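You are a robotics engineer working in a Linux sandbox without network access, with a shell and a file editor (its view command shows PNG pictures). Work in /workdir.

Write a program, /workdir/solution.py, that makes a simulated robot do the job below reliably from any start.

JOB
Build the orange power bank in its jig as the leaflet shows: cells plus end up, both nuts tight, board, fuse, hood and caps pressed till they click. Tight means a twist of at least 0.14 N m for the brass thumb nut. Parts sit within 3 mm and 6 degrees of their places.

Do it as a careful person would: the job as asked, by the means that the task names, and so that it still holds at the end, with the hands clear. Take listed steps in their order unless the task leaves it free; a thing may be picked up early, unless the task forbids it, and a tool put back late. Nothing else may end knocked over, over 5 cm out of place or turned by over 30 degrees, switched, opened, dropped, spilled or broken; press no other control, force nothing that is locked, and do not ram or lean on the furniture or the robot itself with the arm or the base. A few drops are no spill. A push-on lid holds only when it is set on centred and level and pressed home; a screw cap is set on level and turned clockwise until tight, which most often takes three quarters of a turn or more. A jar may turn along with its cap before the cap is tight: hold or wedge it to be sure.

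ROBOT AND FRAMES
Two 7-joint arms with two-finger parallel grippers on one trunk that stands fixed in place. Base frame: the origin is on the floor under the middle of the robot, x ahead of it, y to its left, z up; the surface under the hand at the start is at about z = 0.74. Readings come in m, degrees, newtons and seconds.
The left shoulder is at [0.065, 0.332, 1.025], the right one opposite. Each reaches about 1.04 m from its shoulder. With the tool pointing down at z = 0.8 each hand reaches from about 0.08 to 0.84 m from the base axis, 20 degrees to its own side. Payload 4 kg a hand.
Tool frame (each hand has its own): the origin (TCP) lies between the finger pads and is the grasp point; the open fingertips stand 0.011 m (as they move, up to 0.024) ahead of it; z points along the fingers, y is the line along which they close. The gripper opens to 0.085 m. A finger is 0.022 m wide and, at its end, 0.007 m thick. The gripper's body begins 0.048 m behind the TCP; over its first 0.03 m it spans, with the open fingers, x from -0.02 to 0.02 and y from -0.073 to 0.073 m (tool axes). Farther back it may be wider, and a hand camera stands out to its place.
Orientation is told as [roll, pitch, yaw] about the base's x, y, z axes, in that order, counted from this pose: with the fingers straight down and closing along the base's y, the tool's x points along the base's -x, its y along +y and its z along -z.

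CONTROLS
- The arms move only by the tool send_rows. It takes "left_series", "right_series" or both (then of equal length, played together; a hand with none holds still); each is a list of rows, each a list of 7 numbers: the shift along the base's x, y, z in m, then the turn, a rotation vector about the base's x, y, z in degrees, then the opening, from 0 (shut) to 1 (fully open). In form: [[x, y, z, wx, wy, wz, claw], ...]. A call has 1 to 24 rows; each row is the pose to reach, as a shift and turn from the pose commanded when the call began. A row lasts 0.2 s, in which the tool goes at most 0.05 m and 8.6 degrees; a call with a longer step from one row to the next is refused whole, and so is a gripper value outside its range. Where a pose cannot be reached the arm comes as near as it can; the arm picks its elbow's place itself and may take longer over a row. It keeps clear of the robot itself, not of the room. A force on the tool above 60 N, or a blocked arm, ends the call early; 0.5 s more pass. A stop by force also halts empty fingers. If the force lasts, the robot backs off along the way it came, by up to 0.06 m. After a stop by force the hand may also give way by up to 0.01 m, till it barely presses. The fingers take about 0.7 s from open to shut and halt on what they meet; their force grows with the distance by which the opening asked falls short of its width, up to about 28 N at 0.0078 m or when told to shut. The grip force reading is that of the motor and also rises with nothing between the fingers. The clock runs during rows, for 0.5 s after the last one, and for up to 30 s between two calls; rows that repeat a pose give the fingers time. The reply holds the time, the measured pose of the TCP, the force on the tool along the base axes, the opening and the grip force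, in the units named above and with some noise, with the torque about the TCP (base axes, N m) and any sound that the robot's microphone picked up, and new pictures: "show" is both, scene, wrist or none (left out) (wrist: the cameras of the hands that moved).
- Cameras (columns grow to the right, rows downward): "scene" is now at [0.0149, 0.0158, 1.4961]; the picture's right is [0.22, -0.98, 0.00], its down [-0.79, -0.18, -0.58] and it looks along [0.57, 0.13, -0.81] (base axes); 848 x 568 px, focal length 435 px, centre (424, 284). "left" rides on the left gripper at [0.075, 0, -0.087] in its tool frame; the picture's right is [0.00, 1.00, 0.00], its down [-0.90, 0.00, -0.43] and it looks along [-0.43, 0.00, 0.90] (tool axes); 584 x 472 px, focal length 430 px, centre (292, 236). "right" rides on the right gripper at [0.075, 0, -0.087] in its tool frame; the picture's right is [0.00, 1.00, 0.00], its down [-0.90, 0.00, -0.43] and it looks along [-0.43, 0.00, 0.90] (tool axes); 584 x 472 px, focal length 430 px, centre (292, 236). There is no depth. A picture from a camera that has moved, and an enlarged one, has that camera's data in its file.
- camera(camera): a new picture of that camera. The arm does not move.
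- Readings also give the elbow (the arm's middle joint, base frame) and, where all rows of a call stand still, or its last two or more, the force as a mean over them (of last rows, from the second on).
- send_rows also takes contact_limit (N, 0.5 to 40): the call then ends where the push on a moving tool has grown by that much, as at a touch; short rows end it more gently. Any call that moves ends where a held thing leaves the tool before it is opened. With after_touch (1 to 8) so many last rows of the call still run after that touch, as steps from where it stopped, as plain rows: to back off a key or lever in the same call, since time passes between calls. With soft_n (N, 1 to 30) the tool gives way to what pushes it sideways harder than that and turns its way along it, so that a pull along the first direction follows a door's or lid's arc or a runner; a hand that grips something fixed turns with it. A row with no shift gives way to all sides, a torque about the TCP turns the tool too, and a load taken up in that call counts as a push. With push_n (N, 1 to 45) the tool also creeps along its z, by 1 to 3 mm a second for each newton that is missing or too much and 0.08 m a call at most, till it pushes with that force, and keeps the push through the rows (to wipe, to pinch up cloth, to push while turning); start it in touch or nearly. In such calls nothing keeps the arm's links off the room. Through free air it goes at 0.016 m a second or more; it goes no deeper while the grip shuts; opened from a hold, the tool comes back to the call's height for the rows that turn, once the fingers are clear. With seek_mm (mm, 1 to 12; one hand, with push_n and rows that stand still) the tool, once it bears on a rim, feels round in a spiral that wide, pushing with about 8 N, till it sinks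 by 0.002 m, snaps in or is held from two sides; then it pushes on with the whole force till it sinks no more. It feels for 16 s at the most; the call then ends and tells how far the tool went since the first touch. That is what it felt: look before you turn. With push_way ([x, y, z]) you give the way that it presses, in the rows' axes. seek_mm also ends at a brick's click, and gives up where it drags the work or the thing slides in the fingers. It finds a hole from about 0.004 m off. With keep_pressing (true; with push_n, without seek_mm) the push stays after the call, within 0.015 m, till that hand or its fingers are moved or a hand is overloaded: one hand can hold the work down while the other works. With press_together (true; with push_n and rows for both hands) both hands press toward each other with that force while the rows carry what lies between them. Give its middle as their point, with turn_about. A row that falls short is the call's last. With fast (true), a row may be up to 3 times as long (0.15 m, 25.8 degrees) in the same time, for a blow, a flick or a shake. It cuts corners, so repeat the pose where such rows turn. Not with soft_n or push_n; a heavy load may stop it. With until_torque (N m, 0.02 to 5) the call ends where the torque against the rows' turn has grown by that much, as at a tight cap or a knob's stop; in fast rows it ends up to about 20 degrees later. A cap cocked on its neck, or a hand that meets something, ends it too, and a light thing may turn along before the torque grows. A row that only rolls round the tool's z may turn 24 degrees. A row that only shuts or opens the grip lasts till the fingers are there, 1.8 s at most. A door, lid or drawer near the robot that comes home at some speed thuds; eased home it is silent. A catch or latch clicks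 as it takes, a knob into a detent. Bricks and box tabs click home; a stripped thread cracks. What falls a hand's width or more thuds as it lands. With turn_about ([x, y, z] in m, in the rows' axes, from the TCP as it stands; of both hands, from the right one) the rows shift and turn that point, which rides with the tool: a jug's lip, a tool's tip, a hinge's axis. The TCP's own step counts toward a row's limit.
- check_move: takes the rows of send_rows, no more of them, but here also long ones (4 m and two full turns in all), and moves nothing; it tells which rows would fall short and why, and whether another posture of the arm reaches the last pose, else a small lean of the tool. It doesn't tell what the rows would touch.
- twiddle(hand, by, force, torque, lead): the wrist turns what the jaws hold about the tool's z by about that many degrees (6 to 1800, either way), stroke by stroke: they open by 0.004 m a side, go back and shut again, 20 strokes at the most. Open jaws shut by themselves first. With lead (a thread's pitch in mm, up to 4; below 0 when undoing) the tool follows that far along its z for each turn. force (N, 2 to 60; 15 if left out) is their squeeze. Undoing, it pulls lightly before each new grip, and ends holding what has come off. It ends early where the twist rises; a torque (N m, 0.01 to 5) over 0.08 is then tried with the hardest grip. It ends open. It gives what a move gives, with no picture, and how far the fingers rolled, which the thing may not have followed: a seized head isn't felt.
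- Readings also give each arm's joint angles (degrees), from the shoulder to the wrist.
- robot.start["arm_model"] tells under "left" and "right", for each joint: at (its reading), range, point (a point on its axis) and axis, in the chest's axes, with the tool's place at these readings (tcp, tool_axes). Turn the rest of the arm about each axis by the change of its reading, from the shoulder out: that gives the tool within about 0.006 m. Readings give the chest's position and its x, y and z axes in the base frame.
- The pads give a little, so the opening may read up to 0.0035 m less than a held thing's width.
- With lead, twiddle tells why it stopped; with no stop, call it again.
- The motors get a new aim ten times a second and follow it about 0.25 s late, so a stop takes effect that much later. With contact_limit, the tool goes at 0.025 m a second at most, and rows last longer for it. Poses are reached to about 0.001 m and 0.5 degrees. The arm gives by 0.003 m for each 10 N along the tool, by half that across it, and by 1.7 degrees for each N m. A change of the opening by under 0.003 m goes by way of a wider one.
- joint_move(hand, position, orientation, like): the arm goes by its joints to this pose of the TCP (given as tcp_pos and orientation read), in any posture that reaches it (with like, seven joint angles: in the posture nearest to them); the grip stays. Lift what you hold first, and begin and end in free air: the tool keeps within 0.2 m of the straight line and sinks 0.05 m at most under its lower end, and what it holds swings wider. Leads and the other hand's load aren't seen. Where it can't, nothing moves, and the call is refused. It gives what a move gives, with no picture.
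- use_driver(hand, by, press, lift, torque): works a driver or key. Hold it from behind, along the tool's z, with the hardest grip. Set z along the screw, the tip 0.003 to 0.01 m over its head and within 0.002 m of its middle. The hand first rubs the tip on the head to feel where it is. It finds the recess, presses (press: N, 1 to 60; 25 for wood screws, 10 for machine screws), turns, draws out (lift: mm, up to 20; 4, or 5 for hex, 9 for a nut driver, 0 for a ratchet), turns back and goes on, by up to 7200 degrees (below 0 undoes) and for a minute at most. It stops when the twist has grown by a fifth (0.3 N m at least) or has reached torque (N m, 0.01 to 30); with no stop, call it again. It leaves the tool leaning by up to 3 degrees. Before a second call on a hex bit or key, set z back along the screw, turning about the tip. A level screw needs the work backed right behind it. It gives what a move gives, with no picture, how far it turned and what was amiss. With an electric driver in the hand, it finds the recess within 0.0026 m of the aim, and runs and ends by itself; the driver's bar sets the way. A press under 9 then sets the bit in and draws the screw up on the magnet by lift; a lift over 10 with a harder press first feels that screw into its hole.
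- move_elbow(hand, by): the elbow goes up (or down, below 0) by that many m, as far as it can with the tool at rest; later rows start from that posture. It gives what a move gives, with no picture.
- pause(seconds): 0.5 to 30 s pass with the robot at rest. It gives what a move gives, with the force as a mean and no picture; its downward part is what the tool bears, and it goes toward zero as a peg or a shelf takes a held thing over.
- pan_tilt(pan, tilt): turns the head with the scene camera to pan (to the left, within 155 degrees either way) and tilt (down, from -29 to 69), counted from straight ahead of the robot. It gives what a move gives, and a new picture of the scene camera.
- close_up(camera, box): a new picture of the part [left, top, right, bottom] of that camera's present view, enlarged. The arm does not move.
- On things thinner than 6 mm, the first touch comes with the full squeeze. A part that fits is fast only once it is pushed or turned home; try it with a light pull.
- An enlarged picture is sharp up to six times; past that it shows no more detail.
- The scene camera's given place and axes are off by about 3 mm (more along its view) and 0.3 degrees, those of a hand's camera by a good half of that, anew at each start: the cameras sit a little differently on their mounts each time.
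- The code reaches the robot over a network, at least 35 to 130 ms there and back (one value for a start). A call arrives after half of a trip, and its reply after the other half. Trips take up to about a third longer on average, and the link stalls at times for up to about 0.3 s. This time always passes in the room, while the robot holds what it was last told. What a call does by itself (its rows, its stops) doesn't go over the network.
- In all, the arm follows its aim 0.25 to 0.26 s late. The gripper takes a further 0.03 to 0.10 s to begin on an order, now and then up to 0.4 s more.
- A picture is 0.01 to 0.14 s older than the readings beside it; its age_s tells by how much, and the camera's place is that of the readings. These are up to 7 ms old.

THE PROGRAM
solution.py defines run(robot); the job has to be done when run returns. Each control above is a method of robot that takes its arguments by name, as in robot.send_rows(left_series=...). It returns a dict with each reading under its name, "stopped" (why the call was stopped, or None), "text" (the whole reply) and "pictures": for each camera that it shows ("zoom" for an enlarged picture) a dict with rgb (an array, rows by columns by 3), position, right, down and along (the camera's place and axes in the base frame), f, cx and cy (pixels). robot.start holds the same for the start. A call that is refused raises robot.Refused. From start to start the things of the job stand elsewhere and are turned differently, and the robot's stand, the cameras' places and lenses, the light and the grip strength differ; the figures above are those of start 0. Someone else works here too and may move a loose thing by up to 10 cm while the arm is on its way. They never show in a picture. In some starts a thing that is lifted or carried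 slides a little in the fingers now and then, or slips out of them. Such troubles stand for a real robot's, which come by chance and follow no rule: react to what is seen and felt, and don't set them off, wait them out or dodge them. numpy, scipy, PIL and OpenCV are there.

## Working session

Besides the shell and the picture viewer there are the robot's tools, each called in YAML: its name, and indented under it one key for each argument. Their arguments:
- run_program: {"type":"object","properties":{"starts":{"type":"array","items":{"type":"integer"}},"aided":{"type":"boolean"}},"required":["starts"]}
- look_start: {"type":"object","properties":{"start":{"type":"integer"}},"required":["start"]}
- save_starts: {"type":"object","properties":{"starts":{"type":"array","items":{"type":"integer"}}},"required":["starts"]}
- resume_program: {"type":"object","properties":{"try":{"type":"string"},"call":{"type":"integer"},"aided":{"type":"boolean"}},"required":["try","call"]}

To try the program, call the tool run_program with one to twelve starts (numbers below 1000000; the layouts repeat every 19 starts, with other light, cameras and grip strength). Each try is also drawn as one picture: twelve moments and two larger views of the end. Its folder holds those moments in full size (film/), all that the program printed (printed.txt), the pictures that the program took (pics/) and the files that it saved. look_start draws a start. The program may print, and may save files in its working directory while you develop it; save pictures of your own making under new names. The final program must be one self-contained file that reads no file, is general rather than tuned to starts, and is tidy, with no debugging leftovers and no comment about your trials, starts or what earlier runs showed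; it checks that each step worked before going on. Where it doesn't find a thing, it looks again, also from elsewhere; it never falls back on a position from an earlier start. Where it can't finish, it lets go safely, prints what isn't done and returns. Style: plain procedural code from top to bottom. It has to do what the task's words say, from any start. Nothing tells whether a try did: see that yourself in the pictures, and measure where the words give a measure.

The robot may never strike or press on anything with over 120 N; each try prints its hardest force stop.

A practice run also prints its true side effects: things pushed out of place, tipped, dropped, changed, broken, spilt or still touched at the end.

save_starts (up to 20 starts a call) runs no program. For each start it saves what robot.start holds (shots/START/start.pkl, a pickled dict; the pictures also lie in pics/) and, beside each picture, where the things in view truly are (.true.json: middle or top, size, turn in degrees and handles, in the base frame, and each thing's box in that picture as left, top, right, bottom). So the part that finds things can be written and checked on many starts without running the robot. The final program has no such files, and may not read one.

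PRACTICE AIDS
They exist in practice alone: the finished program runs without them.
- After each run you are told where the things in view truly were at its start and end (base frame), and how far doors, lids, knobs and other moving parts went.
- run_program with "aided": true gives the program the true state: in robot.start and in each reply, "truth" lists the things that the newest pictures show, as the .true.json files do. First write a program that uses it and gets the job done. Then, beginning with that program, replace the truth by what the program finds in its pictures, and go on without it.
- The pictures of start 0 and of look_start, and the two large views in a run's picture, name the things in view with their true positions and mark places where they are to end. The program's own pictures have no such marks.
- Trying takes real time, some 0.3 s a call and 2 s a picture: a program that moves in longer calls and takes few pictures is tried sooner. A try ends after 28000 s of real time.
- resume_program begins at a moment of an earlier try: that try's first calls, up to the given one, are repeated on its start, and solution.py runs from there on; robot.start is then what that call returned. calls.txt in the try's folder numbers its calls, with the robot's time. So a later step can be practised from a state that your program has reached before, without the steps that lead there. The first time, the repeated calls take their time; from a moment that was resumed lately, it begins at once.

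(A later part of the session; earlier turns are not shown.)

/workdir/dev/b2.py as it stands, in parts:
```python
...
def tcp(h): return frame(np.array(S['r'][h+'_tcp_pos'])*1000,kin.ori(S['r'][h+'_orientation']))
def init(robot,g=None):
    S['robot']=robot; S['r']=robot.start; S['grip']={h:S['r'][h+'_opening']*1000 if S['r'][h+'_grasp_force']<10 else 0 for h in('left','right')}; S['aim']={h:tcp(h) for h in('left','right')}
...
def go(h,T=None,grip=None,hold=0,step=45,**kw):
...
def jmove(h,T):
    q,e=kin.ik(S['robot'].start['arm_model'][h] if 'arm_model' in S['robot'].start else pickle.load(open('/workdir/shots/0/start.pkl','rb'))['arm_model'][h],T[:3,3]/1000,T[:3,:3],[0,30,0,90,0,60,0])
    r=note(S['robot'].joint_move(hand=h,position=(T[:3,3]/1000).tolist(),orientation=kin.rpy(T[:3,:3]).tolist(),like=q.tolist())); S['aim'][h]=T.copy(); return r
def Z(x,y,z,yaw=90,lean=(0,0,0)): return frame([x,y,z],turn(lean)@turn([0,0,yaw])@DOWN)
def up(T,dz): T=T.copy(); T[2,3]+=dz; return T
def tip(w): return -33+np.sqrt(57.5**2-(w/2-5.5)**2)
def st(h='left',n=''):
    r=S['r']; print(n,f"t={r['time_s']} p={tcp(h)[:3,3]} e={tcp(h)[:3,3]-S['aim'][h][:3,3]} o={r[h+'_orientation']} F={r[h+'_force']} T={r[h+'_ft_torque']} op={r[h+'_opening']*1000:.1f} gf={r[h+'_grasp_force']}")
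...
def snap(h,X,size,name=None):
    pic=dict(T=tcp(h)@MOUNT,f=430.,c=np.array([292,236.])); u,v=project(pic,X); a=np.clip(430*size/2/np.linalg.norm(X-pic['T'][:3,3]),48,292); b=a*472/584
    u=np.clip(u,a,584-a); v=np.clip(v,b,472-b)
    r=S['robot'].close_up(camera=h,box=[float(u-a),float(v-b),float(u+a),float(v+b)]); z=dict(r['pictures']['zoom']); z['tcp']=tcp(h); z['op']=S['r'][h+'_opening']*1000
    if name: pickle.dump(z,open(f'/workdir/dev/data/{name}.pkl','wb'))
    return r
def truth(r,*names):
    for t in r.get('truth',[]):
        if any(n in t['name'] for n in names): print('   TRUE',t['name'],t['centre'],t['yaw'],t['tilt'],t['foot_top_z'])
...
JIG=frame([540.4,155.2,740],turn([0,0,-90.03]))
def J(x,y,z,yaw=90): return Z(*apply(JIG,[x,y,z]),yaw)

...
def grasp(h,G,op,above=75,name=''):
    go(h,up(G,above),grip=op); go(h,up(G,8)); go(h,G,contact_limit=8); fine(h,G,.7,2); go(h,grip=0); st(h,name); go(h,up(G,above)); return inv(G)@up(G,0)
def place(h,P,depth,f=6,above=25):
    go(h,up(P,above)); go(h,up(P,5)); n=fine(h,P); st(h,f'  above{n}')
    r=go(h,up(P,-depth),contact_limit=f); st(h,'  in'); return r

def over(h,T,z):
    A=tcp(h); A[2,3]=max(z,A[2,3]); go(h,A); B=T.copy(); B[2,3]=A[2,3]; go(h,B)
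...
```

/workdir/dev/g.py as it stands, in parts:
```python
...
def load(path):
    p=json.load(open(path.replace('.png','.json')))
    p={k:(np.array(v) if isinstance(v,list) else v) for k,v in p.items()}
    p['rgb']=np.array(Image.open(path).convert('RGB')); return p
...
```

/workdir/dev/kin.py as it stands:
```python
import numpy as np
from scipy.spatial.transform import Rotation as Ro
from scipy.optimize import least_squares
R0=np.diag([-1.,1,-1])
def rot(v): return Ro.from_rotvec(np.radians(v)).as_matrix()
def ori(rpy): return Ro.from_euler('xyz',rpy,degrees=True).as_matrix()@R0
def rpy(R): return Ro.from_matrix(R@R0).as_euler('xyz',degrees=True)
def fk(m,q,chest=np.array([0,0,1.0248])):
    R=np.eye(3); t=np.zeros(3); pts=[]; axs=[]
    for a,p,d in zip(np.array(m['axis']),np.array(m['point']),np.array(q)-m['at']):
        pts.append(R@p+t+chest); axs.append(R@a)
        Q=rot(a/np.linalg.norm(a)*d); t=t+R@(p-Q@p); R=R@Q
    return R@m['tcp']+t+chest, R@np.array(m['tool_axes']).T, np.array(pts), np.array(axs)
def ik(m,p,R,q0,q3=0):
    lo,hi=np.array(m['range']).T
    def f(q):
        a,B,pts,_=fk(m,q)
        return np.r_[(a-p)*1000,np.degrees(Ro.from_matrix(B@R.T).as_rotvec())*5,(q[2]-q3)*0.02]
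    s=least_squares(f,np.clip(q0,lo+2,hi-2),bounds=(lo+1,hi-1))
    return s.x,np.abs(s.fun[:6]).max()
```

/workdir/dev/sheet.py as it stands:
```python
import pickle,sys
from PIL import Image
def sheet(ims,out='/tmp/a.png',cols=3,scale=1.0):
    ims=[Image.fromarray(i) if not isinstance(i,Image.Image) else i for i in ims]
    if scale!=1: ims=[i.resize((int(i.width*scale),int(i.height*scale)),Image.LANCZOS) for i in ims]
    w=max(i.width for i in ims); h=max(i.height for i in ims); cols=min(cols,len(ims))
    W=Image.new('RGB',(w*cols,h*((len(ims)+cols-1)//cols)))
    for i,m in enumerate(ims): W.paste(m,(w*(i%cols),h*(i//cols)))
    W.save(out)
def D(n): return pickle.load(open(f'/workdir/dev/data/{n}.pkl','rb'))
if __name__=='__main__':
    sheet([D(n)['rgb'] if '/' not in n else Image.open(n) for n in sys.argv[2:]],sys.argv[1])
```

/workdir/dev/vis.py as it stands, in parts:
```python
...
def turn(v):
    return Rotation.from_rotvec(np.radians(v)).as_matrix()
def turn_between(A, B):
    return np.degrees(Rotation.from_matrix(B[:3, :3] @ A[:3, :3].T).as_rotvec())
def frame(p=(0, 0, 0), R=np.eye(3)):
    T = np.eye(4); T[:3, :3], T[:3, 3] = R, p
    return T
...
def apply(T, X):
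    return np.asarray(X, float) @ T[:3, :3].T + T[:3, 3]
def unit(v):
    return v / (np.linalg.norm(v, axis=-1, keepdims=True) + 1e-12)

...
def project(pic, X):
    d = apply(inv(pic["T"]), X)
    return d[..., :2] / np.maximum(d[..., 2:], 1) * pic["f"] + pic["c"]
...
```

View /tmp/a.png

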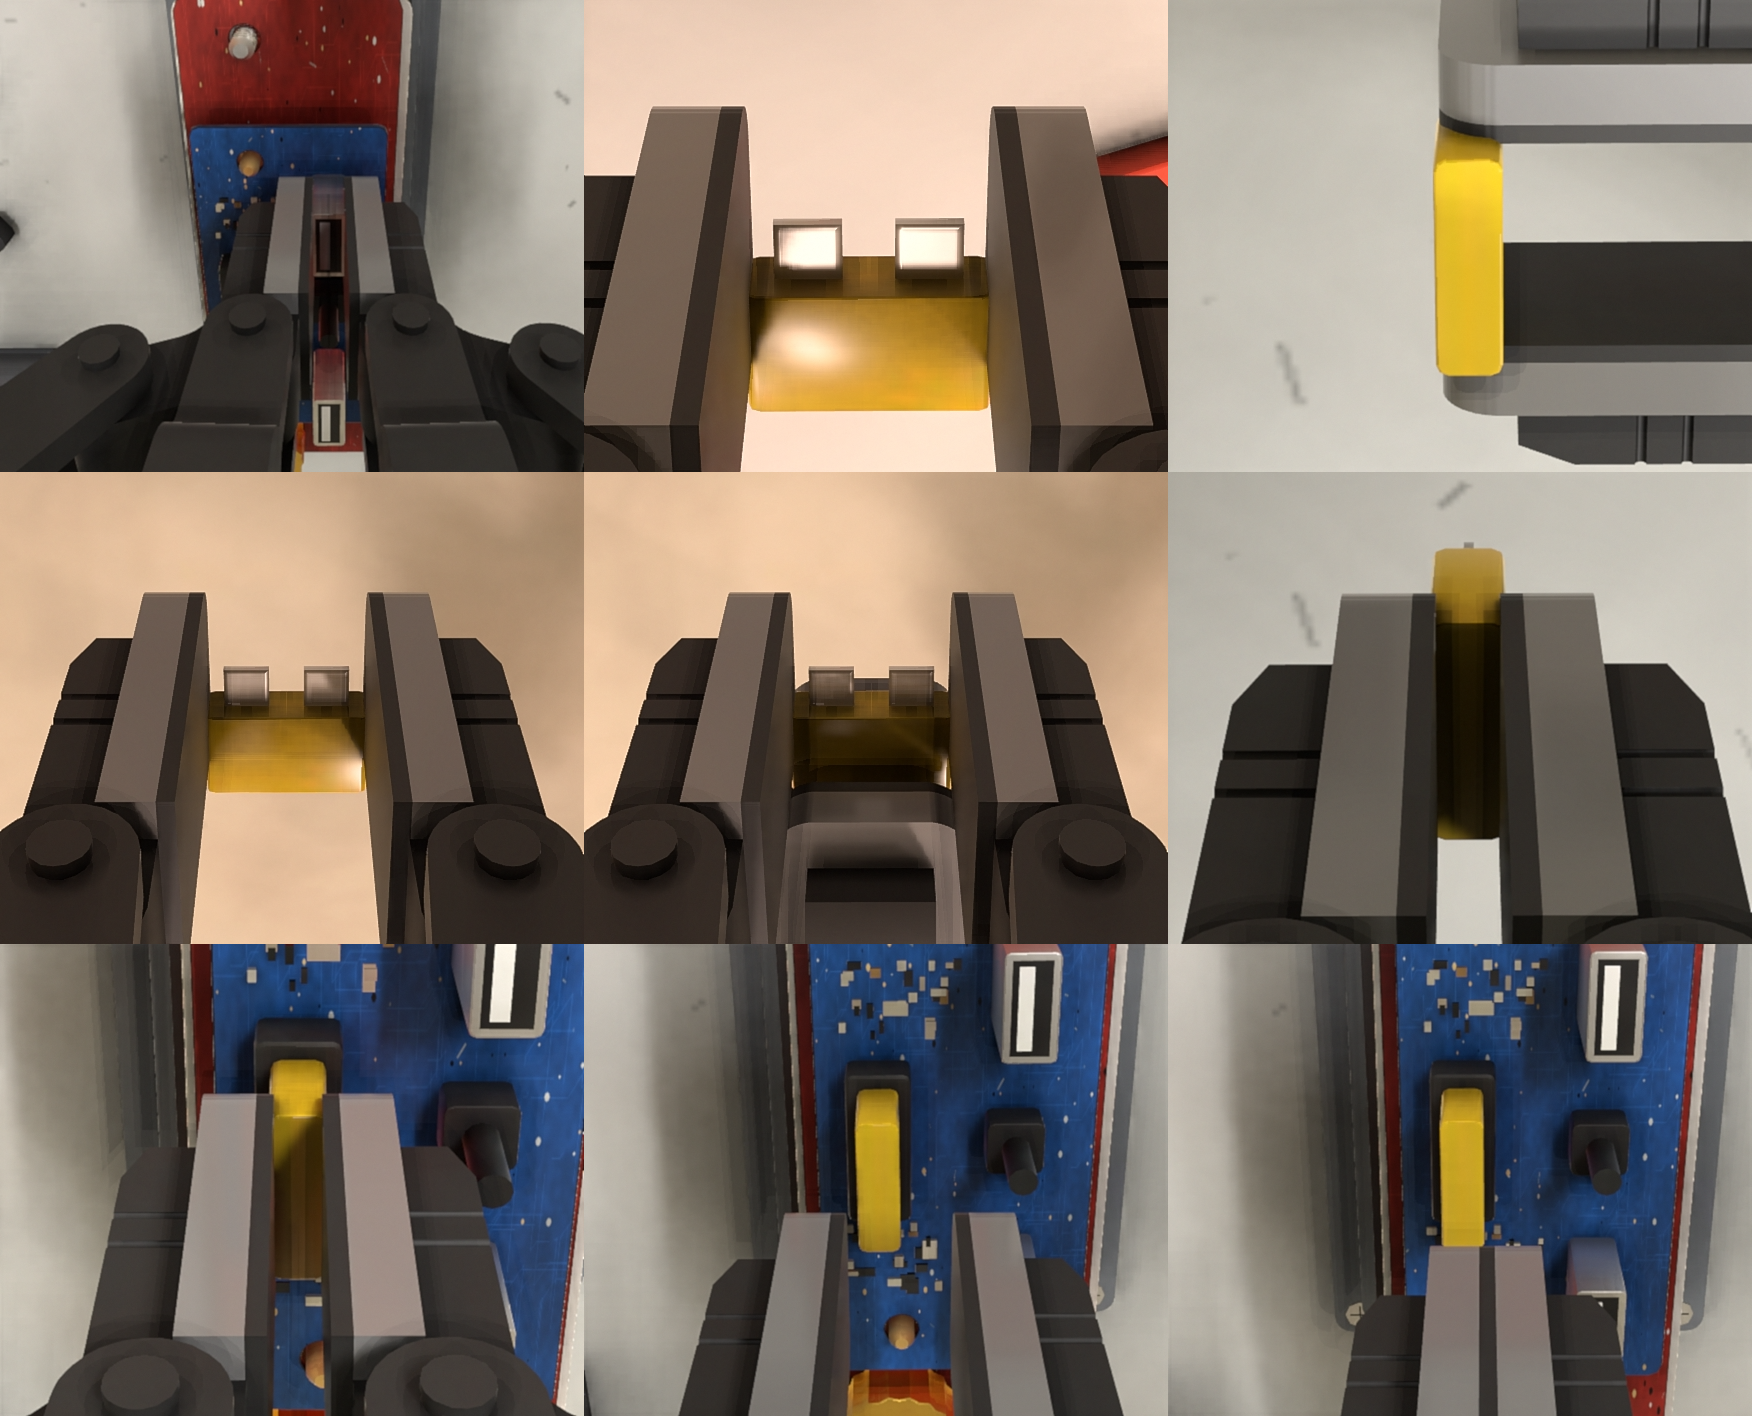

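```bash
cd /workdir; tail -1 runs/020_start0/calls.txt; cat > solution.py <<'E'
import sys,os; sys.path.insert(0,'/workdir/dev')
from b2 import *
h='left'
def run(robot):
    init(robot); jmove('right',Z(270,-300,1050,90))
    B=frame([682.5,-1.9,740],turn([0,0,-85.8])); g=frame([0,0,63-22+tip(58)],turn([0,0,180])@DOWN)
    G=B@g; over(h,G,920); grasp(h,G,72,125,'hood'); snap(h,apply(tcp(h),[0,0,20]),190,'hood_h')
    P=JIG@frame([0,0,104])@g; over(h,P,920); r=place(h,P,68); truth(snap(h,apply(JIG,[0,0,85]),190,'hood_at'),'hood')
    for ff in (10,16,22):
        if 'snap' in r['text']: break
        r=go(h,up(P,-70),contact_limit=ff); st(h,f'push{ff}')
    go(h,grip=70); go(h,up(tcp(h),70)); truth(snap(h,apply(JIG,[0,0,105]),190,'hood_in'),'hood')
    for n,(x,y,yaw),w,(u,v) in (('black',(539,1.5,186-90),12,(24,-8)),('black',(659,194,-148+270),12,(-24,-8)),('blue',(654.5,140.3,90),14,(0,-8))):
        if n=='black': yaw+=90 if 0 else 0
        G=Z(x,y,740+4+1.2+24.4,yaw+(90 if n=='black' else 0)); over(h,G,900); grasp(h,G,w+10,130,n); snap(h,apply(tcp(h),[0,0,22]),45,f'{n}_h')
        P=J(u,v,108+4+2+1.2+24.4,90); over(h,P,920); r=place(h,P,14,5); truth(snap(h,apply(tcp(h),[0,0,22]),60,f'{n}_at'),'cap')
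        for ff in (10,16):
            if 'snap' in r['text']: break
            r=go(h,up(P,-14),contact_limit=ff); st(h,f'push{ff}')
        go(h,grip=w+8); go(h,up(P,40))
    truth(snap(h,apply(JIG,[0,0,110]),120,'done'),'cap','hood')
E
```

```text
352 474.0 s close_up
```

resume_program:
  try: "020_start0"
  call: 352
  aided: true

```text
start 0: the program ran to its end; ended at 577 s after 87 calls; force stops 0; side effects: none; picture: runs/021_start0/film.png
truly, at the start (base frame, m): teal cell middle [0.686, 0.39, 0.775], turned -130.0 degrees; teal cell middle [0.686, 0.35, 0.775], turned -93.0 degrees; teal cell middle [0.686, 0.31, 0.775], turned -56.0 degrees; teal cell middle [0.686, 0.27, 0.775], turned -19.0 degrees; teal cell middle [0.63, 0.439, 0.772], turned 158.0 degrees; teal cell middle [0.644, 0.35, 0.775], turned 55.0 degrees; teal cell middle [0.644, 0.31, 0.775], turned 92.0 degrees; teal cell middle [0.644, 0.27, 0.775], turned 129.0 degrees; white cell spacer middle [0.451, -0.019, 0.746], turned -84.0 degrees; red contact plate middle [0.399, 0.218, 0.748], turned -175.0 degrees; brass thumb nut middle [0.738, 0.125, 0.745], turned 82.0 degrees; brass thumb nut middle [0.642, -0.118, 0.745], turned -170.0 degrees; blue control board middle [0.564, 0.338, 0.757], turned -79.0 degrees; yellow fuse middle [0.477, -0.097, 0.743], turned -20.0 degrees; orange hood middle [0.682, -0.002, 0.771], turned -86.0 degrees; blue button cap middle [0.654, 0.14, 0.746], turned -62.0 degrees
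truly, at the end (base frame, m): white cell spacer middle [0.54, 0.156, 0.807], turned -90.0 degrees; red contact plate middle [0.541, 0.155, 0.821], turned -90.0 degrees; brass thumb nut middle [0.642, -0.118, 0.745], turned -170.0 degrees; blue control board middle [0.541, 0.155, 0.831], turned -90.0 degrees; orange hood middle [0.54, 0.155, 0.814], turned -90.0 degrees; blue button cap middle [0.532, 0.155, 0.847], turned -62.0 degrees; black dust cap middle [0.532, 0.131, 0.847], turned 90.0 degrees; black dust cap middle [0.532, 0.179, 0.847], turned 90.0 degrees; black cell case middle [0.54, 0.155, 0.783], turned -90.0 degrees; power bank leaflet middle [0.874, 0.155, 0.873], turned -90.0 degrees; red press pad middle [0.54, -0.203, 0.744], turned 0.0 degrees; red press pad middle [0.54, -0.29, 0.744], turned 0.0 degrees; cream corner block middle [0.653, -0.198, 0.751], turned -86.0 degrees; cream corner block middle [0.713, -0.198, 0.751], turned -81.0 degrees
-0.2  0.7  0.5] o=[-0.1, 0.1, -147.9] F=[0.2, 0.0, 0.0] T=[0.01, 0.03, 0.03] op=12.0 gf=27.8
  above3 t=552.5 p=[532.8 179.6 878.8] e=[ 0.4  0.4 -0.8] o=[0.0, -0.1, 90.1] F=[0.5, -0.4, -0.3] T=[-0.02, 0.01, 0.0] op=12.0 gf=28.3
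  > stopped in row 1 (left hand): the force on the tool changed by as much as was asked; the commanded pose now lies on the row's line, as far along as the tool got
  in t=553.8 p=[532.8 179.7 872.1] e=[0.4 0.5 6.5] o=[0.1, -0.1, 90.1] F=[-1.2, -0.2, -0.1] T=[0.01, -0.02, -0.02] op=12.0 gf=27.7
   TRUE blue button cap [0.654, 0.14, 0.746] -62.0 0 [0.74, 0.751]
   TRUE black dust cap [0.532, 0.131, 0.847] 90.0 0 [0.842, 0.853]
   TRUE black dust cap [0.533, 0.18, 0.849] 90.0 0 [0.843, 0.854]
  > stopped in row 1 (left hand): the force on the tool changed by as much as was asked; the commanded pose now lies on the row's line, as far along as the tool got
push10 t=555.1 p=[532.8 179.7 872. ] e=[0.4 0.5 6.4] o=[0.1, -0.1, 90.1] F=[-0.6, -0.3, 0.8] T=[0.06, 0.04, -0.03] op=12.0 gf=28.0
  > heard: snap
push16 t=556.0 p=[532.5 179.4 870.9] e=[0.1 0.2 5.3] o=[0.0, 0.0, 90.1] F=[-3.2, 1.7, 12.0] T=[0.03, 0.12, 0.04] op=12.0 gf=27.7
blue t=565.8 p=[654.4 140.8 769.8] e=[-0.1  0.5  0.2] o=[-0.1, 0.0, 90.0] F=[-0.8, 0.1, -0.3] T=[0.0, 0.04, 0.01] op=14.0 gf=27.7
  above1 t=571.6 p=[532.4 155.5 879.1] e=[-0.   0.3 -0.5] o=[0.1, 0.0, 90.1] F=[0.0, 0.4, -0.3] T=[-0.05, 0.01, 0.0] op=14.0 gf=28.3
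  > stopped in row 1 (left hand): the force on the tool changed by as much as was asked; the commanded pose now lies on the row's line, as far along as the tool got
  in t=572.9 p=[532.8 155.5 872.7] e=[0.4 0.3 7.1] o=[0.1, 0.0, 90.1] F=[0.6, 0.5, 1.9] T=[-0.01, 0.0, 0.0] op=14.0 gf=27.5
   TRUE blue button cap [0.533, 0.155, 0.849] -62.0 0 [0.843, 0.854]
   TRUE black dust cap [0.532, 0.131, 0.847] 90.0 0 [0.842, 0.853]
   TRUE black dust cap [0.532, 0.179, 0.847] 90.0 0 [0.842, 0.853]
  > heard: snap | stopped in row 1 (left hand): the force on the tool changed by as much as was asked; the commanded pose now lies on the row's line, as far along as the tool got
push10 t=574.3 p=[532.4 155.8 871.5] e=[-0.   0.6  5.9] o=[-0.1, 0.0, 90.1] F=[0.5, -0.2, 1.2] T=[-0.02, 0.01, -0.05] op=14.0 gf=28.5
   TRUE orange hood [0.54, 0.155, 0.814] -90.0 0 [0.782, 0.845]
   TRUE blue button cap [0.532, 0.155, 0.847] -62.0 0 [0.842, 0.853]
   TRUE black dust cap [0.532, 0.131, 0.847] 90.0 0 [0.842, 0.853]
   TRUE black dust cap [0.532, 0.179, 0.847] 90.0 0 [0.842, 0.853]
```

```bash
cd /workdir/dev; cut -c1-260 ../runs/021*/printed.txt | sed 's/; the commanded pose.*//' | head -14; python sheet.py /tmp/a.png hood_h hood_at hood_in black_h black_at done
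```

```text
hood t=490.2 p=[683.7  -3.  801. ] e=[ 1.2 -1.1  0.5] o=[-0.1, 0.1, 94.1] F=[-0.6, -0.1, 0.6] T=[-0.01, 0.0, 0.0] op=57.9 gf=27.6
  above1 t=497.8 p=[540.5 155.4 904. ] e=[ 0.1  0.2 -0.5] o=[0.1, 0.0, 90.0] F=[0.3, 0.4, -1.6] T=[-0.02, 0.0, 0.01] op=57.9 gf=28.2
  > heard: snap | stopped in row 2 (left hand): the force on the tool changed by as much as was asked
  in t=501.3 p=[539.7 154.4 843. ] e=[-0.7 -0.8  6.5] o=[-0.2, 0.1, 90.0] F=[1.0, -0.1, -1.3] T=[-0.15, 0.13, -0.01] op=57.9 gf=27.7
   TRUE orange hood [0.54, 0.155, 0.814] -90.0 0 [0.782, 0.845]
   TRUE orange hood [0.54, 0.155, 0.814] -90.0 0 [0.782, 0.845]
black t=513.5 p=[539.1   1.7 769.6] e=[ 0.1  0.2 -0. ] o=[0.2, 0.0, -174.1] F=[-0.2, -1.1, -0.6] T=[0.05, -0.02, -0.02] op=11.8 gf=27.8
  above3 t=524.2 p=[532.4 131.5 880.4] e=[0.  0.3 0.8] o=[-0.2, 0.1, 89.9] F=[-0.2, -0.2, 0.7] T=[-0.08, 0.02, 0.01] op=11.8 gf=27.9
  > stopped in row 1 (left hand): the force on the tool changed by as much as was asked
  in t=525.5 p=[532.1 130.7 872.1] e=[-0.3 -0.5  6.5] o=[0.1, 0.0, 89.9] F=[0.4, -0.4, 0.6] T=[0.02, 0.02, -0.03] op=11.8 gf=27.3
   TRUE blue button cap [0.654, 0.14, 0.746] -62.0 0 [0.74, 0.751]
   TRUE black dust cap [0.532, 0.131, 0.849] 90.0 0 [0.843, 0.854]
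   TRUE black dust cap [0.659, 0.194, 0.746] -148.0 0 [0.74, 0.752]
  > stopped in row 1 (left hand): the force on the tool changed by as much as was asked
```

View /tmp/a.png

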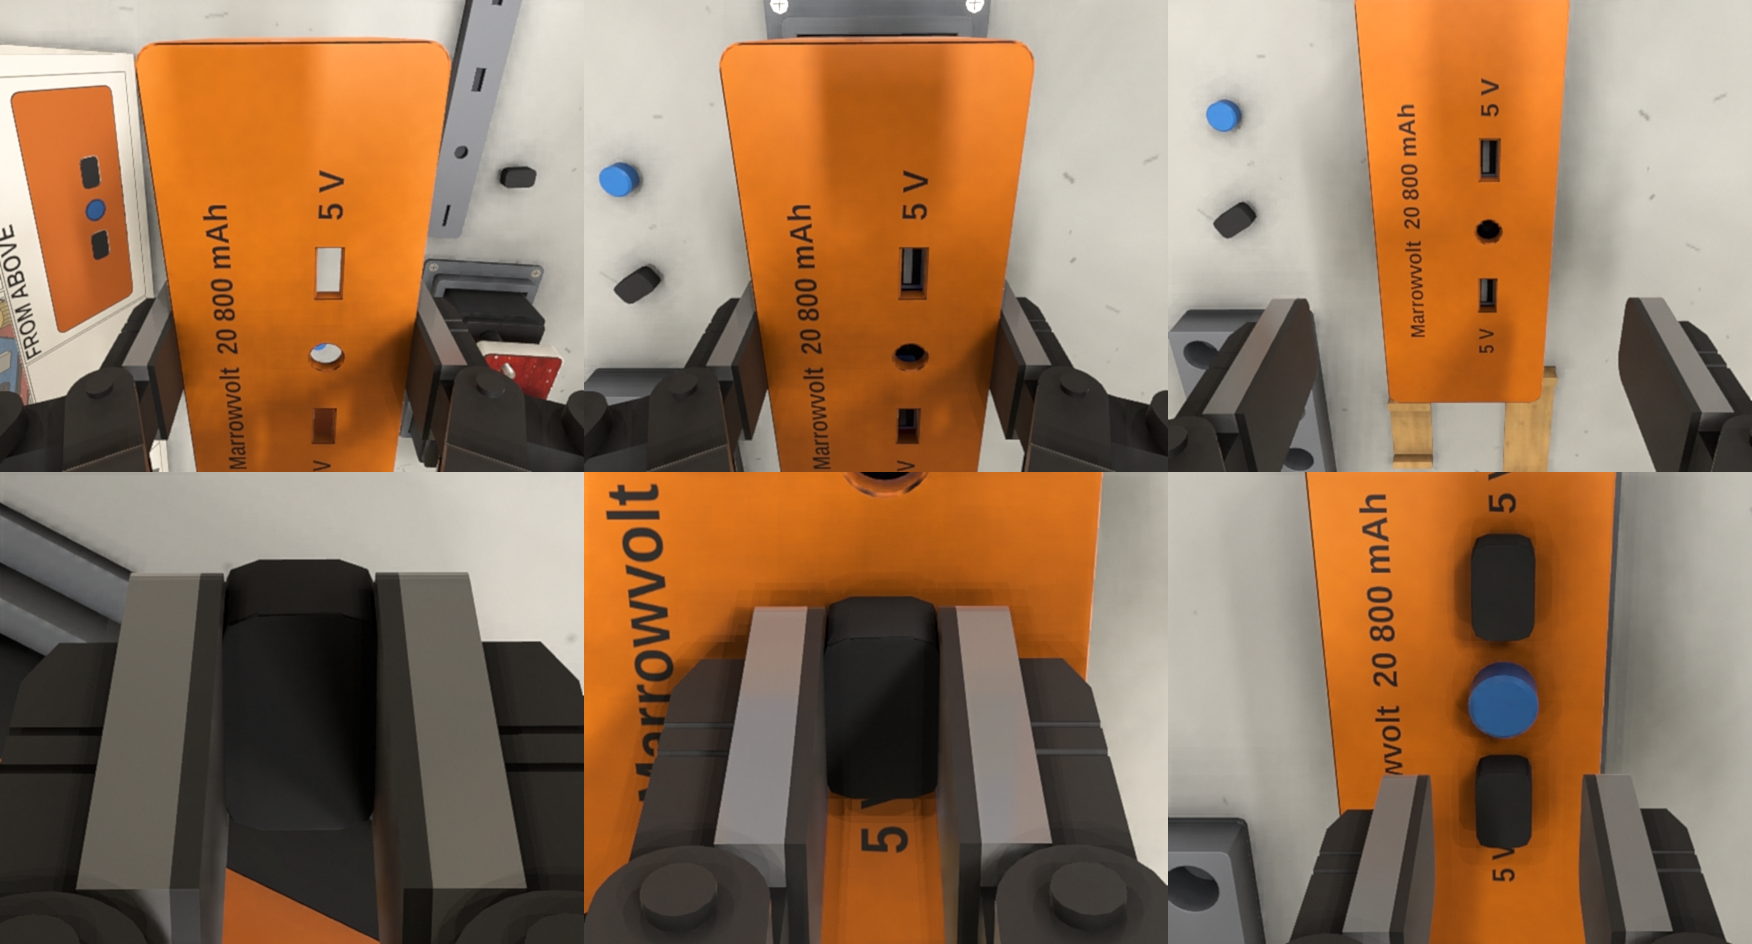

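```bash
cd /workdir/dev; python - <<'E'
import pickle,numpy as np
np.set_printoptions(precision=0,suppress=True,linewidth=220)
for i in range(19):
    s=pickle.load(open(f'/workdir/shots/{i}/start.pkl','rb'))
    print(i,*[f"{np.array(s[h+'_tcp_pos'])*1000} {np.array(s[h+'_orientation'])} {np.array(s[h+'_joint angles'])} e{np.array(s[h+'_elbow'])[1]*1000:.0f} |" for h in('left','right')],s['head pan, tilt'],round(s['pictures']['left']['f']),round(s['pictures']['scene']['f']),s['chest position'][2])
print(s.keys()); print(s['pictures']['left'].keys())
E
```

```text
0 [ 274.  258. 1005.] [0. 0. 0.] [ 69. -13.  41. 123.   9.  67. 148.] e419 | [ 376.   -1. 1093.] [0. 0. 0.] [ 46.  20.   1.  74.  -0.  87. 134.] e-231 | [12.5, 54.5] 430 435 1.0248
1 [ 410.  474. 1106.] [0. 0. 0.] [  22.   12.   57.   87.  -10.   86. -146.] e303 | [ 375.   34. 1052.] [0. 0. 0.] [ 49.  24.   0.  75.   0.  81. 131.] e-205 | [17.3, 51.2] 430 328 1.0247
2 [ 299.  350. 1075.] [0. 0. 0.] [ -91.  -24.  -55.  108.  -20.   86. -140.] e151 | [ 376.   14. 1067.] [0. 0. 0.] [ 48.  22.   1.  76.  -0.  83. 133.] e-218 | [14.0, 51.5] 430 346 1.0248
3 [ 322.  328. 1047.] [0. 0. 0.] [ -93.  -22.  -65.  110.  -21.   80. -147.] e163 | [ 376.   -0. 1005.] [ 0. -0.  0.] [ 44.  22.  -2.  86.   1.  71. 133.] e-224 | [17.0, 54.8] 430 337 1.025
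4 [ 326.  324. 1028.] [0. 0. 0.] [ -97.  -25.  -69.  113.  -23.   78. -144.] e149 | [ 376.    0. 1024.] [0. 0. 0.] [ 44.  22.  -2.  84.   1.  75. 133.] e-226 | [13.9, 54.3] 430 392 1.025
5 [ 487.  396. 1018.] [0. 0. 0.] [  29.   24.   56.   91.  -20.   76. -151.] e253 | [ 453.  -78. 1021.] [0. 0. 0.] [ 16.  25. -25.  82.  11.  76. 138.] e-289 | [6.3, 53.6] 430 357 1.0248
6 [ 501.  415. 1020.] [0. 0. 0.] [  23.   26.   52.   87.  -20.   77. -149.] e264 | [ 376.  -10. 1093.] [0. 0. 0.] [ 46.  19.   0.  75.  -0.  86. 135.] e-237 | [13.4, 55.0] 430 323 1.025
7 [ 488.  506. 1016.] [0. 0. 0.] [   5.   26.   42.   85.  -17.   76. -141.] e321 | [ 454.   76. 1047.] [0. 0. 0.] [ 45.  37.  -1.  54.   0.  89. 134.] e-154 | [15.7, 52.6] 430 398 1.0247
8 [ 313.  336. 1045.] [0. 0. 0.] [ -95.  -25.  -62.  112.  -22.   81. -142.] e150 | [ 376.   15. 1010.] [0. 0. 0.] [ 46.  23.  -2.  84.   1.  73. 132.] e-212 | [6.9, 54.0] 430 319 1.0248
9 [ 303.  451. 1094.] [0. 0. 0.] [ -62.   -6.  -31.  102.   -3.   83. -148.] e296 | [ 375.   33. 1042.] [0. 0. 0.] [ 52.  24.   4.  76.  -2.  80. 132.] e-199 | [16.1, 54.0] 430 375 1.0249
10 [ 468.  417. 1079.] [0. 0. 0.] [  30.   21.   61.   85.  -18.   85. -149.] e263 | [ 374.   37. 1016.] [0. 0. 0.] [ 52.  25.   4.  80.  -2.  75. 132.] e-195 | [15.6, 54.7] 430 345 1.0247
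11 [ 503.  408. 1043.] [0. 0. 0.] [  32.   30.   68.   84.  -28.   84. -143.] e227 | [ 376.  -15. 1078.] [0. 0. 0.] [ 45.  19.   0.  78.  -0.  84. 135.] e-241 | [4.8, 54.4] 430 352 1.0249
12 [ 395.  373. 1083.] [ 0. -0.  0.] [-127.  -34.  -75.   94.  -33.   95. -128.] e132 | [ 457.  -45. 1010.] [0. 0. 0.] [ 26.  27. -16.  79.   7.  75. 138.] e-251 | [10.3, 54.8] 430 352 1.0249
13 [ 422.  399. 1106.] [ 0. -0.  0.] [   8.    7.   22.   88.   -3.   85. -166.] e329 | [ 376.  -22. 1000.] [0. 0. 0.] [ 43.  20.  -2.  90.   1.  70. 135.] e-236 | [12.4, 54.1] 430 409 1.0247
14 [ 473.  397. 1030.] [0. 0. 0.] [  35.   24.   66.   92.  -23.   78. -147.] e232 | [ 455.  -67. 1081.] [0. 0. 0.] [ 24.  24. -16.  71.   6.  86. 141.] e-268 | [7.2, 54.0] 430 356 1.0248
15 [ 429.  422. 1106.] [ 0. -0.  0.] [  31.   12.   58.   87.  -10.   86. -154.] e287 | [ 374.   38. 1065.] [0. 0. 0.] [ 49.  24.  -1.  72.   0.  84. 130.] e-204 | [13.4, 55.5] 430 339 1.0247
16 [ 424.  411. 1063.] [0. 0. 0.] [  29.   11.   51.   95.   -9.   78. -157.] e292 | [ 376.   -8. 1066.] [0. 0. 0.] [ 46.  20.   1.  79.  -0.  82. 135.] e-234 | [17.9, 51.9] 430 359 1.0249
17 [ 394.  375. 1056.] [0. 0. 0.] [-127.  -35.  -77.   99.  -34.   90. -128.] e129 | [ 376.    2. 1084.] [0. 0. 0.] [ 47.  20.   2.  74.  -0.  85. 134.] e-227 | [13.5, 54.6] 430 432 1.0249
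18 [ 269.  263. 1029.] [0. 0. 0.] [ -84.  -39.  -52.  118.  -30.   89. -140.] e64 | [ 375.   25. 1060.] [0. 0. 0.] [ 49.  23.   1.  75.  -0.  82. 132.] e-209 | [14.1, 55.7] 430 424 1.0248
dict_keys(['stopped', 'text', 'time_s', 'left_tcp_pos', 'left_orientation', 'left_force', 'left_ft_torque', 'left_opening', 'left_grasp_force', 'left_joint angles', 'left_elbow', 'right_tcp_pos', 'right_orientation', 'right_force', 'right_ft_torque', 'right_opening', 'right_grasp_force', 'right_joint angles', 'right_elbow', 'chest position', 'chest axes', 'head pan, tilt', 'pictures', 'arm_model'])
dict_keys(['position', 'right', 'down', 'along', 'f', 'cx', 'cy', 'age_s', 'rgb'])
```

```bash
mkdir -p /workdir/dev/sv; cd /workdir/dev; cat > mot.py <<'E'
from vis import *
S = {}
DOWN = np.diag([-1., 1, -1])
UP = np.array([0., 0, 1])
MOUNT = frame([75, 0, -87], np.array([[0, 1, 0], [-0.9026, 0, -0.4305], [-0.4305, 0, 0.9026]]).T)

def raised(T, by):
    return frame(T[:3, 3] + by * UP, T[:3, :3])
def pointing(twist, lean=(0, 0, 0)):
    return turn(lean) @ turn(UP * twist) @ DOWN
def shoulder(hand):
    return np.array([60, 330 if hand == "left" else -330, 1025])

def attitude(hand, T):
    z = T[:3, 2]
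    lean = unit(np.cross(-UP, z)) * np.degrees(np.arccos(np.clip(-z[2], -1, 1)))
    x, y, _ = T[:3, 3] - shoulder(hand)
    straight = 180 + np.degrees(np.arctan2(y, x))
    level = turn(-lean) @ T[:3, :3] @ DOWN
    wound = (np.degrees(np.arctan2(level[1, 0], level[0, 0])) - straight + 180) % 360 - 180
    return straight + wound, lean, wound

def posture(hand, T):
    wrist = T[:3, 3] - 309.5 * T[:3, 2] - shoulder(hand)
    span = np.linalg.norm(wrist)
    elbow = np.arccos(np.clip((span ** 2 - 420.8 ** 2 - 314.4 ** 2) / (2 * 420.8 * 314.4), -1, 1))
    lift = np.arccos(wrist[2] / span) - np.arctan2(314.4 * np.sin(elbow), 420.8 + 314.4 * np.cos(elbow))
    swing, lift, elbow = np.degrees([np.arctan2(wrist[1], wrist[0]), lift, elbow])
    forearm = turn(UP * swing) @ turn([0, lift + elbow, 0])
    bend = np.degrees(np.arccos(np.clip(forearm[:, 2] @ T[:3, 2], -1, 1)))
    return swing, lift, elbow, bend
def reachable(hand, T):
    swing, lift, elbow, bend = posture(hand, T)
    return 25 < elbow < 138 and bend < 112

def note(reply):
    if "left_tcp_pos" in reply:
        S["reply"] = reply
    extra=[l for l in reply['text'].split('\n') if not l.startswith(('time_s','left_','right_','chest','head pan')) and 'joints allow' not in l]
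    if extra: print('  >',' | '.join(extra)[:300])
    return reply
def tcp(hand):
    R = Rotation.from_euler("xyz", S["reply"][hand + "_orientation"], degrees=True).as_matrix() @ DOWN
    return frame(1000 * np.array(S["reply"][hand + "_tcp_pos"]), R)

def move(hand, *path, grip=None, **options):
    if grip is not None:
        S["grip"][hand] = grip
    poses = [tcp(hand)]
    for T in path or poses[:]:
        A = poses[-1]
        shift, spin = T[:3, 3] - A[:3, 3], turn_between(A, T)
        n = int(max(np.linalg.norm(shift) / 44, np.linalg.norm(spin) / 8.2)) + 1
        poses += [frame(A[:3, 3] + s * shift, turn(s * spin) @ A[:3, :3]) for s in np.arange(1, n + 1) / n]
    for first in range(0, len(poses) - 1, 16):
        A = poses[first]
        rows = [[*(T[:3, 3] - A[:3, 3]) / 1000, *turn_between(A, T), S["grip"][hand] / 85] for T in poses[first + 1:first + 17]]
        reply = note(S["robot"].send_rows(**{hand + "_series": np.array(rows).tolist()}, **options))
        if reply["stopped"]:
            break
    return reply

def square_elbow(hand):
    q = S["reply"][hand + "_joint angles"]
    if abs(q[2]) > 25 or hand == "left" and 1000 * S["reply"]["left_elbow"][1] > S["wall"] - 125:
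        t=S['reply']['time_s']; p=tcp(hand); e=S['reply'][hand+'_elbow']
        note(S["robot"].move_elbow(hand=hand, by=0.15))
        print('   elbow',hand,q,e,'->',S["reply"][hand + "_joint angles"],S['reply'][hand+'_elbow'],round(S['reply']['time_s']-t,1),(tcp(hand)[:3,3]-p[:3,3]).round(1))

def travel(hand, T, grip=None):
    A = tcp(hand)
    (a, lean_a, _), (b, lean_b, _) = attitude(hand, A), attitude(hand, T)
    q = S["reply"][hand + "_joint angles"]
    side = 1 if hand == "left" else -1
    a += 360 * round((180 + side * (q[6] + q[4] * 0.5 - q[0] + q[2]) - a) / 360) * (abs(q[6]) > 90)
    start, end = (np.r_[P[:2, 3], max(P[2, 3], S["table"] + 180)] for P in (A, T))
    path = [frame(start, A[:3, :3])]
    stages = int(max(abs(b - a), np.linalg.norm(lean_b - lean_a)) / 75) + 1
    if abs(b - a) > 15:
        start, end = (np.minimum(p, [S["back"] - 60, S["wall"] - 130, 2000]) for p in (start, end))
        path.append(frame(start, A[:3, :3]))
    for s in np.arange(1, stages + 1) / stages:
        path.append(frame(start + s * (end - start), pointing(a + s * (b - a), lean_a + s * (lean_b - lean_a))))
        if s < 1:
            move(hand, *path, grip=grip); square_elbow(hand); path = []
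    move(hand, *path, raised(T, end[2] - T[2, 3]), T, grip=grip)
    square_elbow(hand)

def viewpoint(X, distance, R):
    return frame(X - R @ apply(MOUNT, [0, 0, distance]), R)
E
cat > ../solution.py <<'E'
import sys,os,pickle,time; sys.path.insert(0,'/workdir/dev')
from mot import *
np.set_printoptions(precision=1,suppress=True,linewidth=200)
OUT={}
def keep(name,r,cam,hand=None):
    p=dict(r['pictures'][cam]); p['truth']=r.get('truth'); p['hand']=hand
    p['rgb']=cv2.imencode('.png',p['rgb'])[1]
    if hand: p['tcp']=tcp(hand); p['op']=S['reply'][hand+'_opening']*1000
    OUT[name]=p; return r
def look(hand,name,X,size=None):
    if size is None: return keep(name,S['robot'].camera(camera=hand),hand,hand)
    pic=dict(T=tcp(hand)@MOUNT,f=430.,c=np.array([292,236.])); u,v=project(pic,X); b=np.clip(430*size/2/np.linalg.norm(X-pic['T'][:3,3]),40,235); a=b*584/472
    u=np.clip(u,a,584-a); v=np.clip(v,b,472-b)
    return keep(name,S['robot'].close_up(camera=hand,box=[float(u-a),float(v-b),float(u+a),float(v+b)]),'zoom',hand)
def aim(hand,X,d,options):
    x,y,_=X-shoulder(hand); az=np.degrees(np.arctan2(y,x))
    for extra in (0,10,20,30,40):
      for tw,out,side in options:
        R=pointing(az+180+tw,turn(UP*az)@[side,-out-extra,0]); T=viewpoint(X,d,R)
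        pts=apply(T,[[97,25,-70],[97,-25,-70],[0,80,-40],[0,-80,-40],[0,0,25],[0,0,-310]])
        if reachable(hand,T) and (pts[:,1]<S['wall']-[15,15,15,15,15,70]).all() and (pts[:,0]-(pts[:,2]-740)*.577<S['back']-15).all(): return T
def run(robot):
    t0=time.time(); S.update(robot=robot,reply=robot.start,grip=dict(left=85,right=85),wall=495,back=778,table=740)
    note(robot.joint_move(hand='right',position=[.3,-.42,1.02],orientation=[0,0,160],like=[-20,0,0,115,0,65,0]))
    A=tcp('left'); move('left',frame([330,270,1030],A[:3,:3]))
    note(robot.joint_move(hand='left',position=[.27,.3,1.02],orientation=[0,0,170],like=[8,-10,0,120,0,70,0])); print('parked',S['reply']['time_s'],S['reply']['left_joint angles'],S['reply']['right_joint angles'])
    r=keep('scene',note(robot.pan_tilt(pan=15,tilt=54)),'scene'); p=OUT['scene']; w=p['f']*.44; h=w*p['cy']/p['cx']
    cells=np.array([t['centre'] for t in robot.start['truth']+r['truth'] if 'teal' in t['name'] and t['foot_top_z'][0]>.742])*1000
    dx,dy=np.round((cells[:,:2].min(0)-[644,270])/50)*50; print('offset',dx,dy); S['wall']+=dy; S['back']+=dx
    keep('scene_zoom',robot.close_up(camera='scene',box=[p['cx']-w,p['cy']-h,p['cx']+w,p['cy']+h]),'zoom')
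    JIG=frame([540.4+dx,155.2+dy,740],turn([0,0,-90])); X=apply(JIG,[0,0,48]); OUT['jig']=JIG
    for k,(tw,lean,shift) in enumerate(((180,0,70),(180,0,-70),(90,25,0),(270,10,0))):
        R=pointing(tw)@turn([0,lean,0]); T=viewpoint(X+[0,shift,0],200,R); print('cal',k,reachable('left',T)); travel('left',T); look('left',f'cal{k}',X,150)
    things={}
    for k,(x,y) in enumerate(((-210,-110),(-210,130),(0,130),(210,130),(210,-110),(0,-110))):
        X=apply(JIG,[x,y,0]); T=aim('left',X,330,[(0,10 if y<0 else 25,0)]); travel('left',T); r=look('left',f'sweep{k}',X)
        for t in r['truth']:
            if any(n in t['name'] for n in('teal cell','spacer','contact plate','thumb nut','control board','fuse','orange hood','button cap','dust cap')): things[t['name'],tuple(t['centre'])]=t
    OUT['things']=things=list(things.values()); print('swept',S['reply']['time_s'],len(things))
    for k,t in sorted(enumerate(things),key=lambda a:a[1]['centre'][1]):
        if 'teal' in t['name'] and t['foot_top_z'][0]>.742 and t['tilt']<3: continue
        X=np.array(t['centre'])*1000; size=max(t['size'])*1000+45
        for j,opt in enumerate(([(0,0,0)],[(-60,15,0),(60,15,0),(0,45,0)])):
            T=aim('left',X,250 if size>100 else 220,opt)
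            if T is None: print('no view',t['name'],X); continue
            travel('left',T); look('left',f'part{k}_{j}',X,size)
    travel('left',frame([270,300,1020],pointing(170))); X=apply(JIG,[0,0,48])
    for k,(d,o,shift) in enumerate(((200,(0,20,0),(70,-50,0)),(200,(0,20,0),(-70,50,0)),(220,(-80,20,0),(0,0,0)),(220,(80,20,0),(0,0,0)))):
        T=aim('right',X+shift,d,[o])
        if T is None: print('no right view',k); continue
        travel('right',T); look('right',f'rcal{k}',X,170)
    s=int(os.path.basename(os.getcwd()).split('start')[-1]) if 'start' in os.path.basename(os.getcwd()) else None
    pickle.dump(OUT,open('survey.pkl','wb')); print('done',S['reply']['time_s'],os.getcwd(),time.time()-t0)
E
```

```text
(no output)
```

run_program:
  starts: [19]
  aided: true

```text
start 19: the program ran to its end; ended at 148 s after 141 calls; force stops 0; side effects: none; picture: runs/022_start19/film.png
truly, at the start (base frame, m): teal cell middle [0.686, 0.39, 0.775], turned -130.0 degrees; teal cell middle [0.686, 0.35, 0.775], turned -93.0 degrees; teal cell middle [0.686, 0.31, 0.775], turned -56.0 degrees; teal cell middle [0.686, 0.27, 0.775], turned -19.0 degrees; teal cell middle [0.63, 0.439, 0.772], turned 158.0 degrees; teal cell middle [0.644, 0.35, 0.775], turned 55.0 degrees; teal cell middle [0.644, 0.31, 0.775], turned 92.0 degrees; teal cell middle [0.644, 0.27, 0.775], turned 129.0 degrees; white cell spacer middle [0.451, -0.019, 0.746], turned -84.0 degrees; red contact plate middle [0.399, 0.218, 0.748], turned -175.0 degrees; brass thumb nut middle [0.738, 0.125, 0.745], turned 82.0 degrees; brass thumb nut middle [0.642, -0.118, 0.745], turned -170.0 degrees; blue control board middle [0.564, 0.338, 0.757], turned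 -79.0 degrees; yellow fuse middle [0.477, -0.097, 0.743], turned -20.0 degrees; orange hood middle [0.682, -0.002, 0.771], turned -86.0 degrees; black dust cap middle [0.539, 0.001, 0.746], turned -174.0 degrees
truly, at the end (base frame, m): teal cell middle [0.686, 0.39, 0.775], turned -130.0 degrees; teal cell middle [0.686, 0.35, 0.775], turned -93.0 degrees; teal cell middle [0.686, 0.31, 0.775], turned -56.0 degrees; teal cell middle [0.686, 0.27, 0.775], turned -19.0 degrees; teal cell middle [0.63, 0.439, 0.772], turned 158.0 degrees; teal cell middle [0.644, 0.35, 0.775], turned 55.0 degrees; teal cell middle [0.644, 0.31, 0.775], turned 92.0 degrees; teal cell middle [0.644, 0.27, 0.775], turned 129.0 degrees; white cell spacer middle [0.451, -0.019, 0.746], turned -84.0 degrees; red contact plate middle [0.399, 0.218, 0.748], turned -175.0 degrees; brass thumb nut middle [0.738, 0.125, 0.745], turned 82.0 degrees; brass thumb nut middle [0.642, -0.118, 0.745], turned -170.0 degrees; blue control board middle [0.564, 0.338, 0.757], turned -79.0 degrees; yellow fuse middle [0.477, -0.097, 0.743], turned -20.0 degrees; orange hood middle [0.682, -0.002, 0.771], turned -86.0 degrees; blue button cap middle [0.654, 0.14, 0.746], turned -62.0 degrees
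hand out of reach, approached as far as the arm can: row 3 (row 3: joint 6, 7 at its end (1 is at the shoulder); short by 0.009 m and 7.0 degrees)
  > left hand out of reach, approached as far as the arm can: row 1
   elbow left [51.4, 83.9, 127.3, 110.7, -76.0, 117.3, -175.5] [0.3361, 0.0147, 1.0682] -> [51.4, 83.9, 127.3, 110.7, -76.0, 117.3, -175.5] [0.3361, 0.0147, 1.0682] 0.9 [ 0.  -0.2 -0.1]
no view teal cell [630. 439. 772.]
  > left hand out of reach, approached as far as the arm can: row 3 (row 3: joint 6, 7 at its end (1 is at the shoulder); short by 0.017 m and 8.0 degrees)
  > left hand out of reach, approached as far as the arm can: row 1
   elbow left [51.2, 83.7, 127.2, 110.5, -75.9, 117.3, -175.4] [0.3344, 0.0116, 1.0664] -> [51.2, 83.7, 127.3, 110.5, -75.9, 117.3, -175.4] [0.3344, 0.0116, 1.0664] 0.9 [0.  0.1 0. ]
  > left hand out of reach, approached as far as the arm can: row 3 (row 3: joint 6, 7 at its end (1 is at the shoulder); short by 0.014 m and 8.0 degrees)
  > left hand out of reach, approached as far as the arm can: row 1
   elbow left [51.0, 83.4, 127.2, 110.8, -75.8, 117.4, -175.4] [0.3336, 0.0142, 1.0685] -> [51.0, 83.4, 127.2, 110.8, -75.8, 117.4, -175.4] [0.3336, 0.0142, 1.0685] 1.0 [0.1 0.  0. ]
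  > left hand out of reach, approached as far as the arm can: row 1 (row 1: joint 6, 7 at its end (1 is at the shoulder); short by 0.014 m and 8.0 degrees)
  > left hand out of reach, approached as far as the arm can: row 1
   elbow left [51.1, 83.4, 127.3, 111.0, -75.6, 117.3, -175.6] [0.3336, 0.0142, 1.0685] -> [51.1, 83.4, 127.3, 111.0, -75.6, 117.3, -175.7] [0.3336, 0.0142, 1.0685] 0.9 [ 0.   0.  -0.1]
  > right hand out of reach, approached as far as the arm can: row 4 (row 4: the arm would meet the other arm; short by 0.027 m and 2.0 degrees)
  > right hand out of reach, approached as far as the arm can: row 1
   elbow right [32.0, 42.8, -26.9, 75.7, 26.3, 46.7, -18.1] [0.3047, -0.1821, 1.3354] -> [34.8, 41.8, -21.4, 75.8, 20.9, 45.7, -14.4] [0.2938, -0.1768, 1.3421] 1.1 [ 0.1 -0.2 -0.4]
  > right hand out of reach, approached as far as the arm can: row 1
   elbow right [31.6, 41.4, -25.9, 78.4, 25.7, 44.9, 8.2] [0.2979, -0.1894, 1.3395] -> [33.9, 40.6, -21.6, 78.4, 21.4, 44.1, 10.9] [0.2888, -0.1835, 1.3456] 1.1 [0.  0.3 0.4]
  > right hand out of reach, approached as far as the arm can: row 2 (row 2: the arm would meet the other arm; short by 0.002 m and 10.0 degrees)
done 148.1 /workdir/runs/022_start19 167.0300431251526
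```

```bash
cd /workdir; ls runs/022*; cat runs/022*/printed.txt | head -20 | cut -c1-220
```

```text
calls.txt
film
film.png
pics
printed.txt
solution.py
survey.pkl
parked 16.6 [6.2, -11.5, -1.0, 121.4, -0.4, 69.9, 2.9] [-21.8, -5.1, -0.8, 116.4, -0.2, 68.6, 1.3]
offset 0.0 0.0
cal 0 True
cal 1 True
cal 2 True
  > left hand out of reach, approached as far as the arm can: row 1
   elbow left [-21.0, 41.6, -36.9, 94.4, -1.4, 47.0, 83.4] [0.3133, 0.4367, 1.3428] -> [-12.6, 38.0, -22.4, 95.0, -14.9, 48.0, 94.7] [0.3085, 0.3929, 1.3569] 1.4 [-0.2  0.2 -0.6]
cal 3 True
  > left hand out of reach, approached as far as the arm can: row 1
   elbow left [47.1, 42.8, 37.8, 83.5, -16.8, 64.5, -98.7] [0.2611, 0.1202, 1.3331] -> [38.4, 40.0, 21.7, 83.2, -5.2, 62.7, -108.2] [0.2795, 0.168, 1.346] 1.5 [-0.6  0.  -0.5]
  > left hand out of reach, approached as far as the arm can: row 1
   elbow left [46.8, 33.0, 41.8, 91.9, -15.2, 62.0, -161.8] [0.2282, 0.1685, 1.3761] -> [42.4, 31.5, 34.5, 91.6, -10.6, 61.2, -165.8] [0.2302, 0.1838, 1.3842] 1.1 [0.4 0.2 0.2]
  > left hand out of reach, approached as far as the arm can: row 1
   elbow left [57.2, 74.2, 117.0, 101.2, -68.0, 104.8, -175.3] [0.2928, -0.0043, 1.1356] -> [57.1, 74.1, 116.8, 101.2, -67.9, 104.8, -175.3] [0.2902, -0.0051, 1.1341] 0.8 [-0.3  0.3  0. ]
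  > left hand out of reach, approached as far as the arm can: row 2 (row 2: joint 6, 7 at its end (1 is at the shoulder); short by 0.007 m and 10.0 degrees)
  > left hand out of reach, approached as far as the arm can: row 1
   elbow left [51.8, 82.6, 127.7, 102.1, -73.7, 117.3, -175.3] [0.3321, 0.009, 1.0721] -> [51.8, 82.5, 127.7, 102.1, -73.7, 117.3, -175.3] [0.3321, 0.009, 1.0721] 0.9 [ 0.  -0.3  0.2]
  > left hand out of reach, approached as far as the arm can: row 1 (row 1: joint 6, 7 at its end (1 is at the shoulder); short by 0.006 m and 7.0 degrees)
  > left hand out of reach, approached as far as the arm can: row 1 (row 1: joint 6, 7 at its end (1 is at the shoulder); short by 0.004 m and 7.0 degrees)
  > left hand out of reach, approached as far as the arm can: row 1
```

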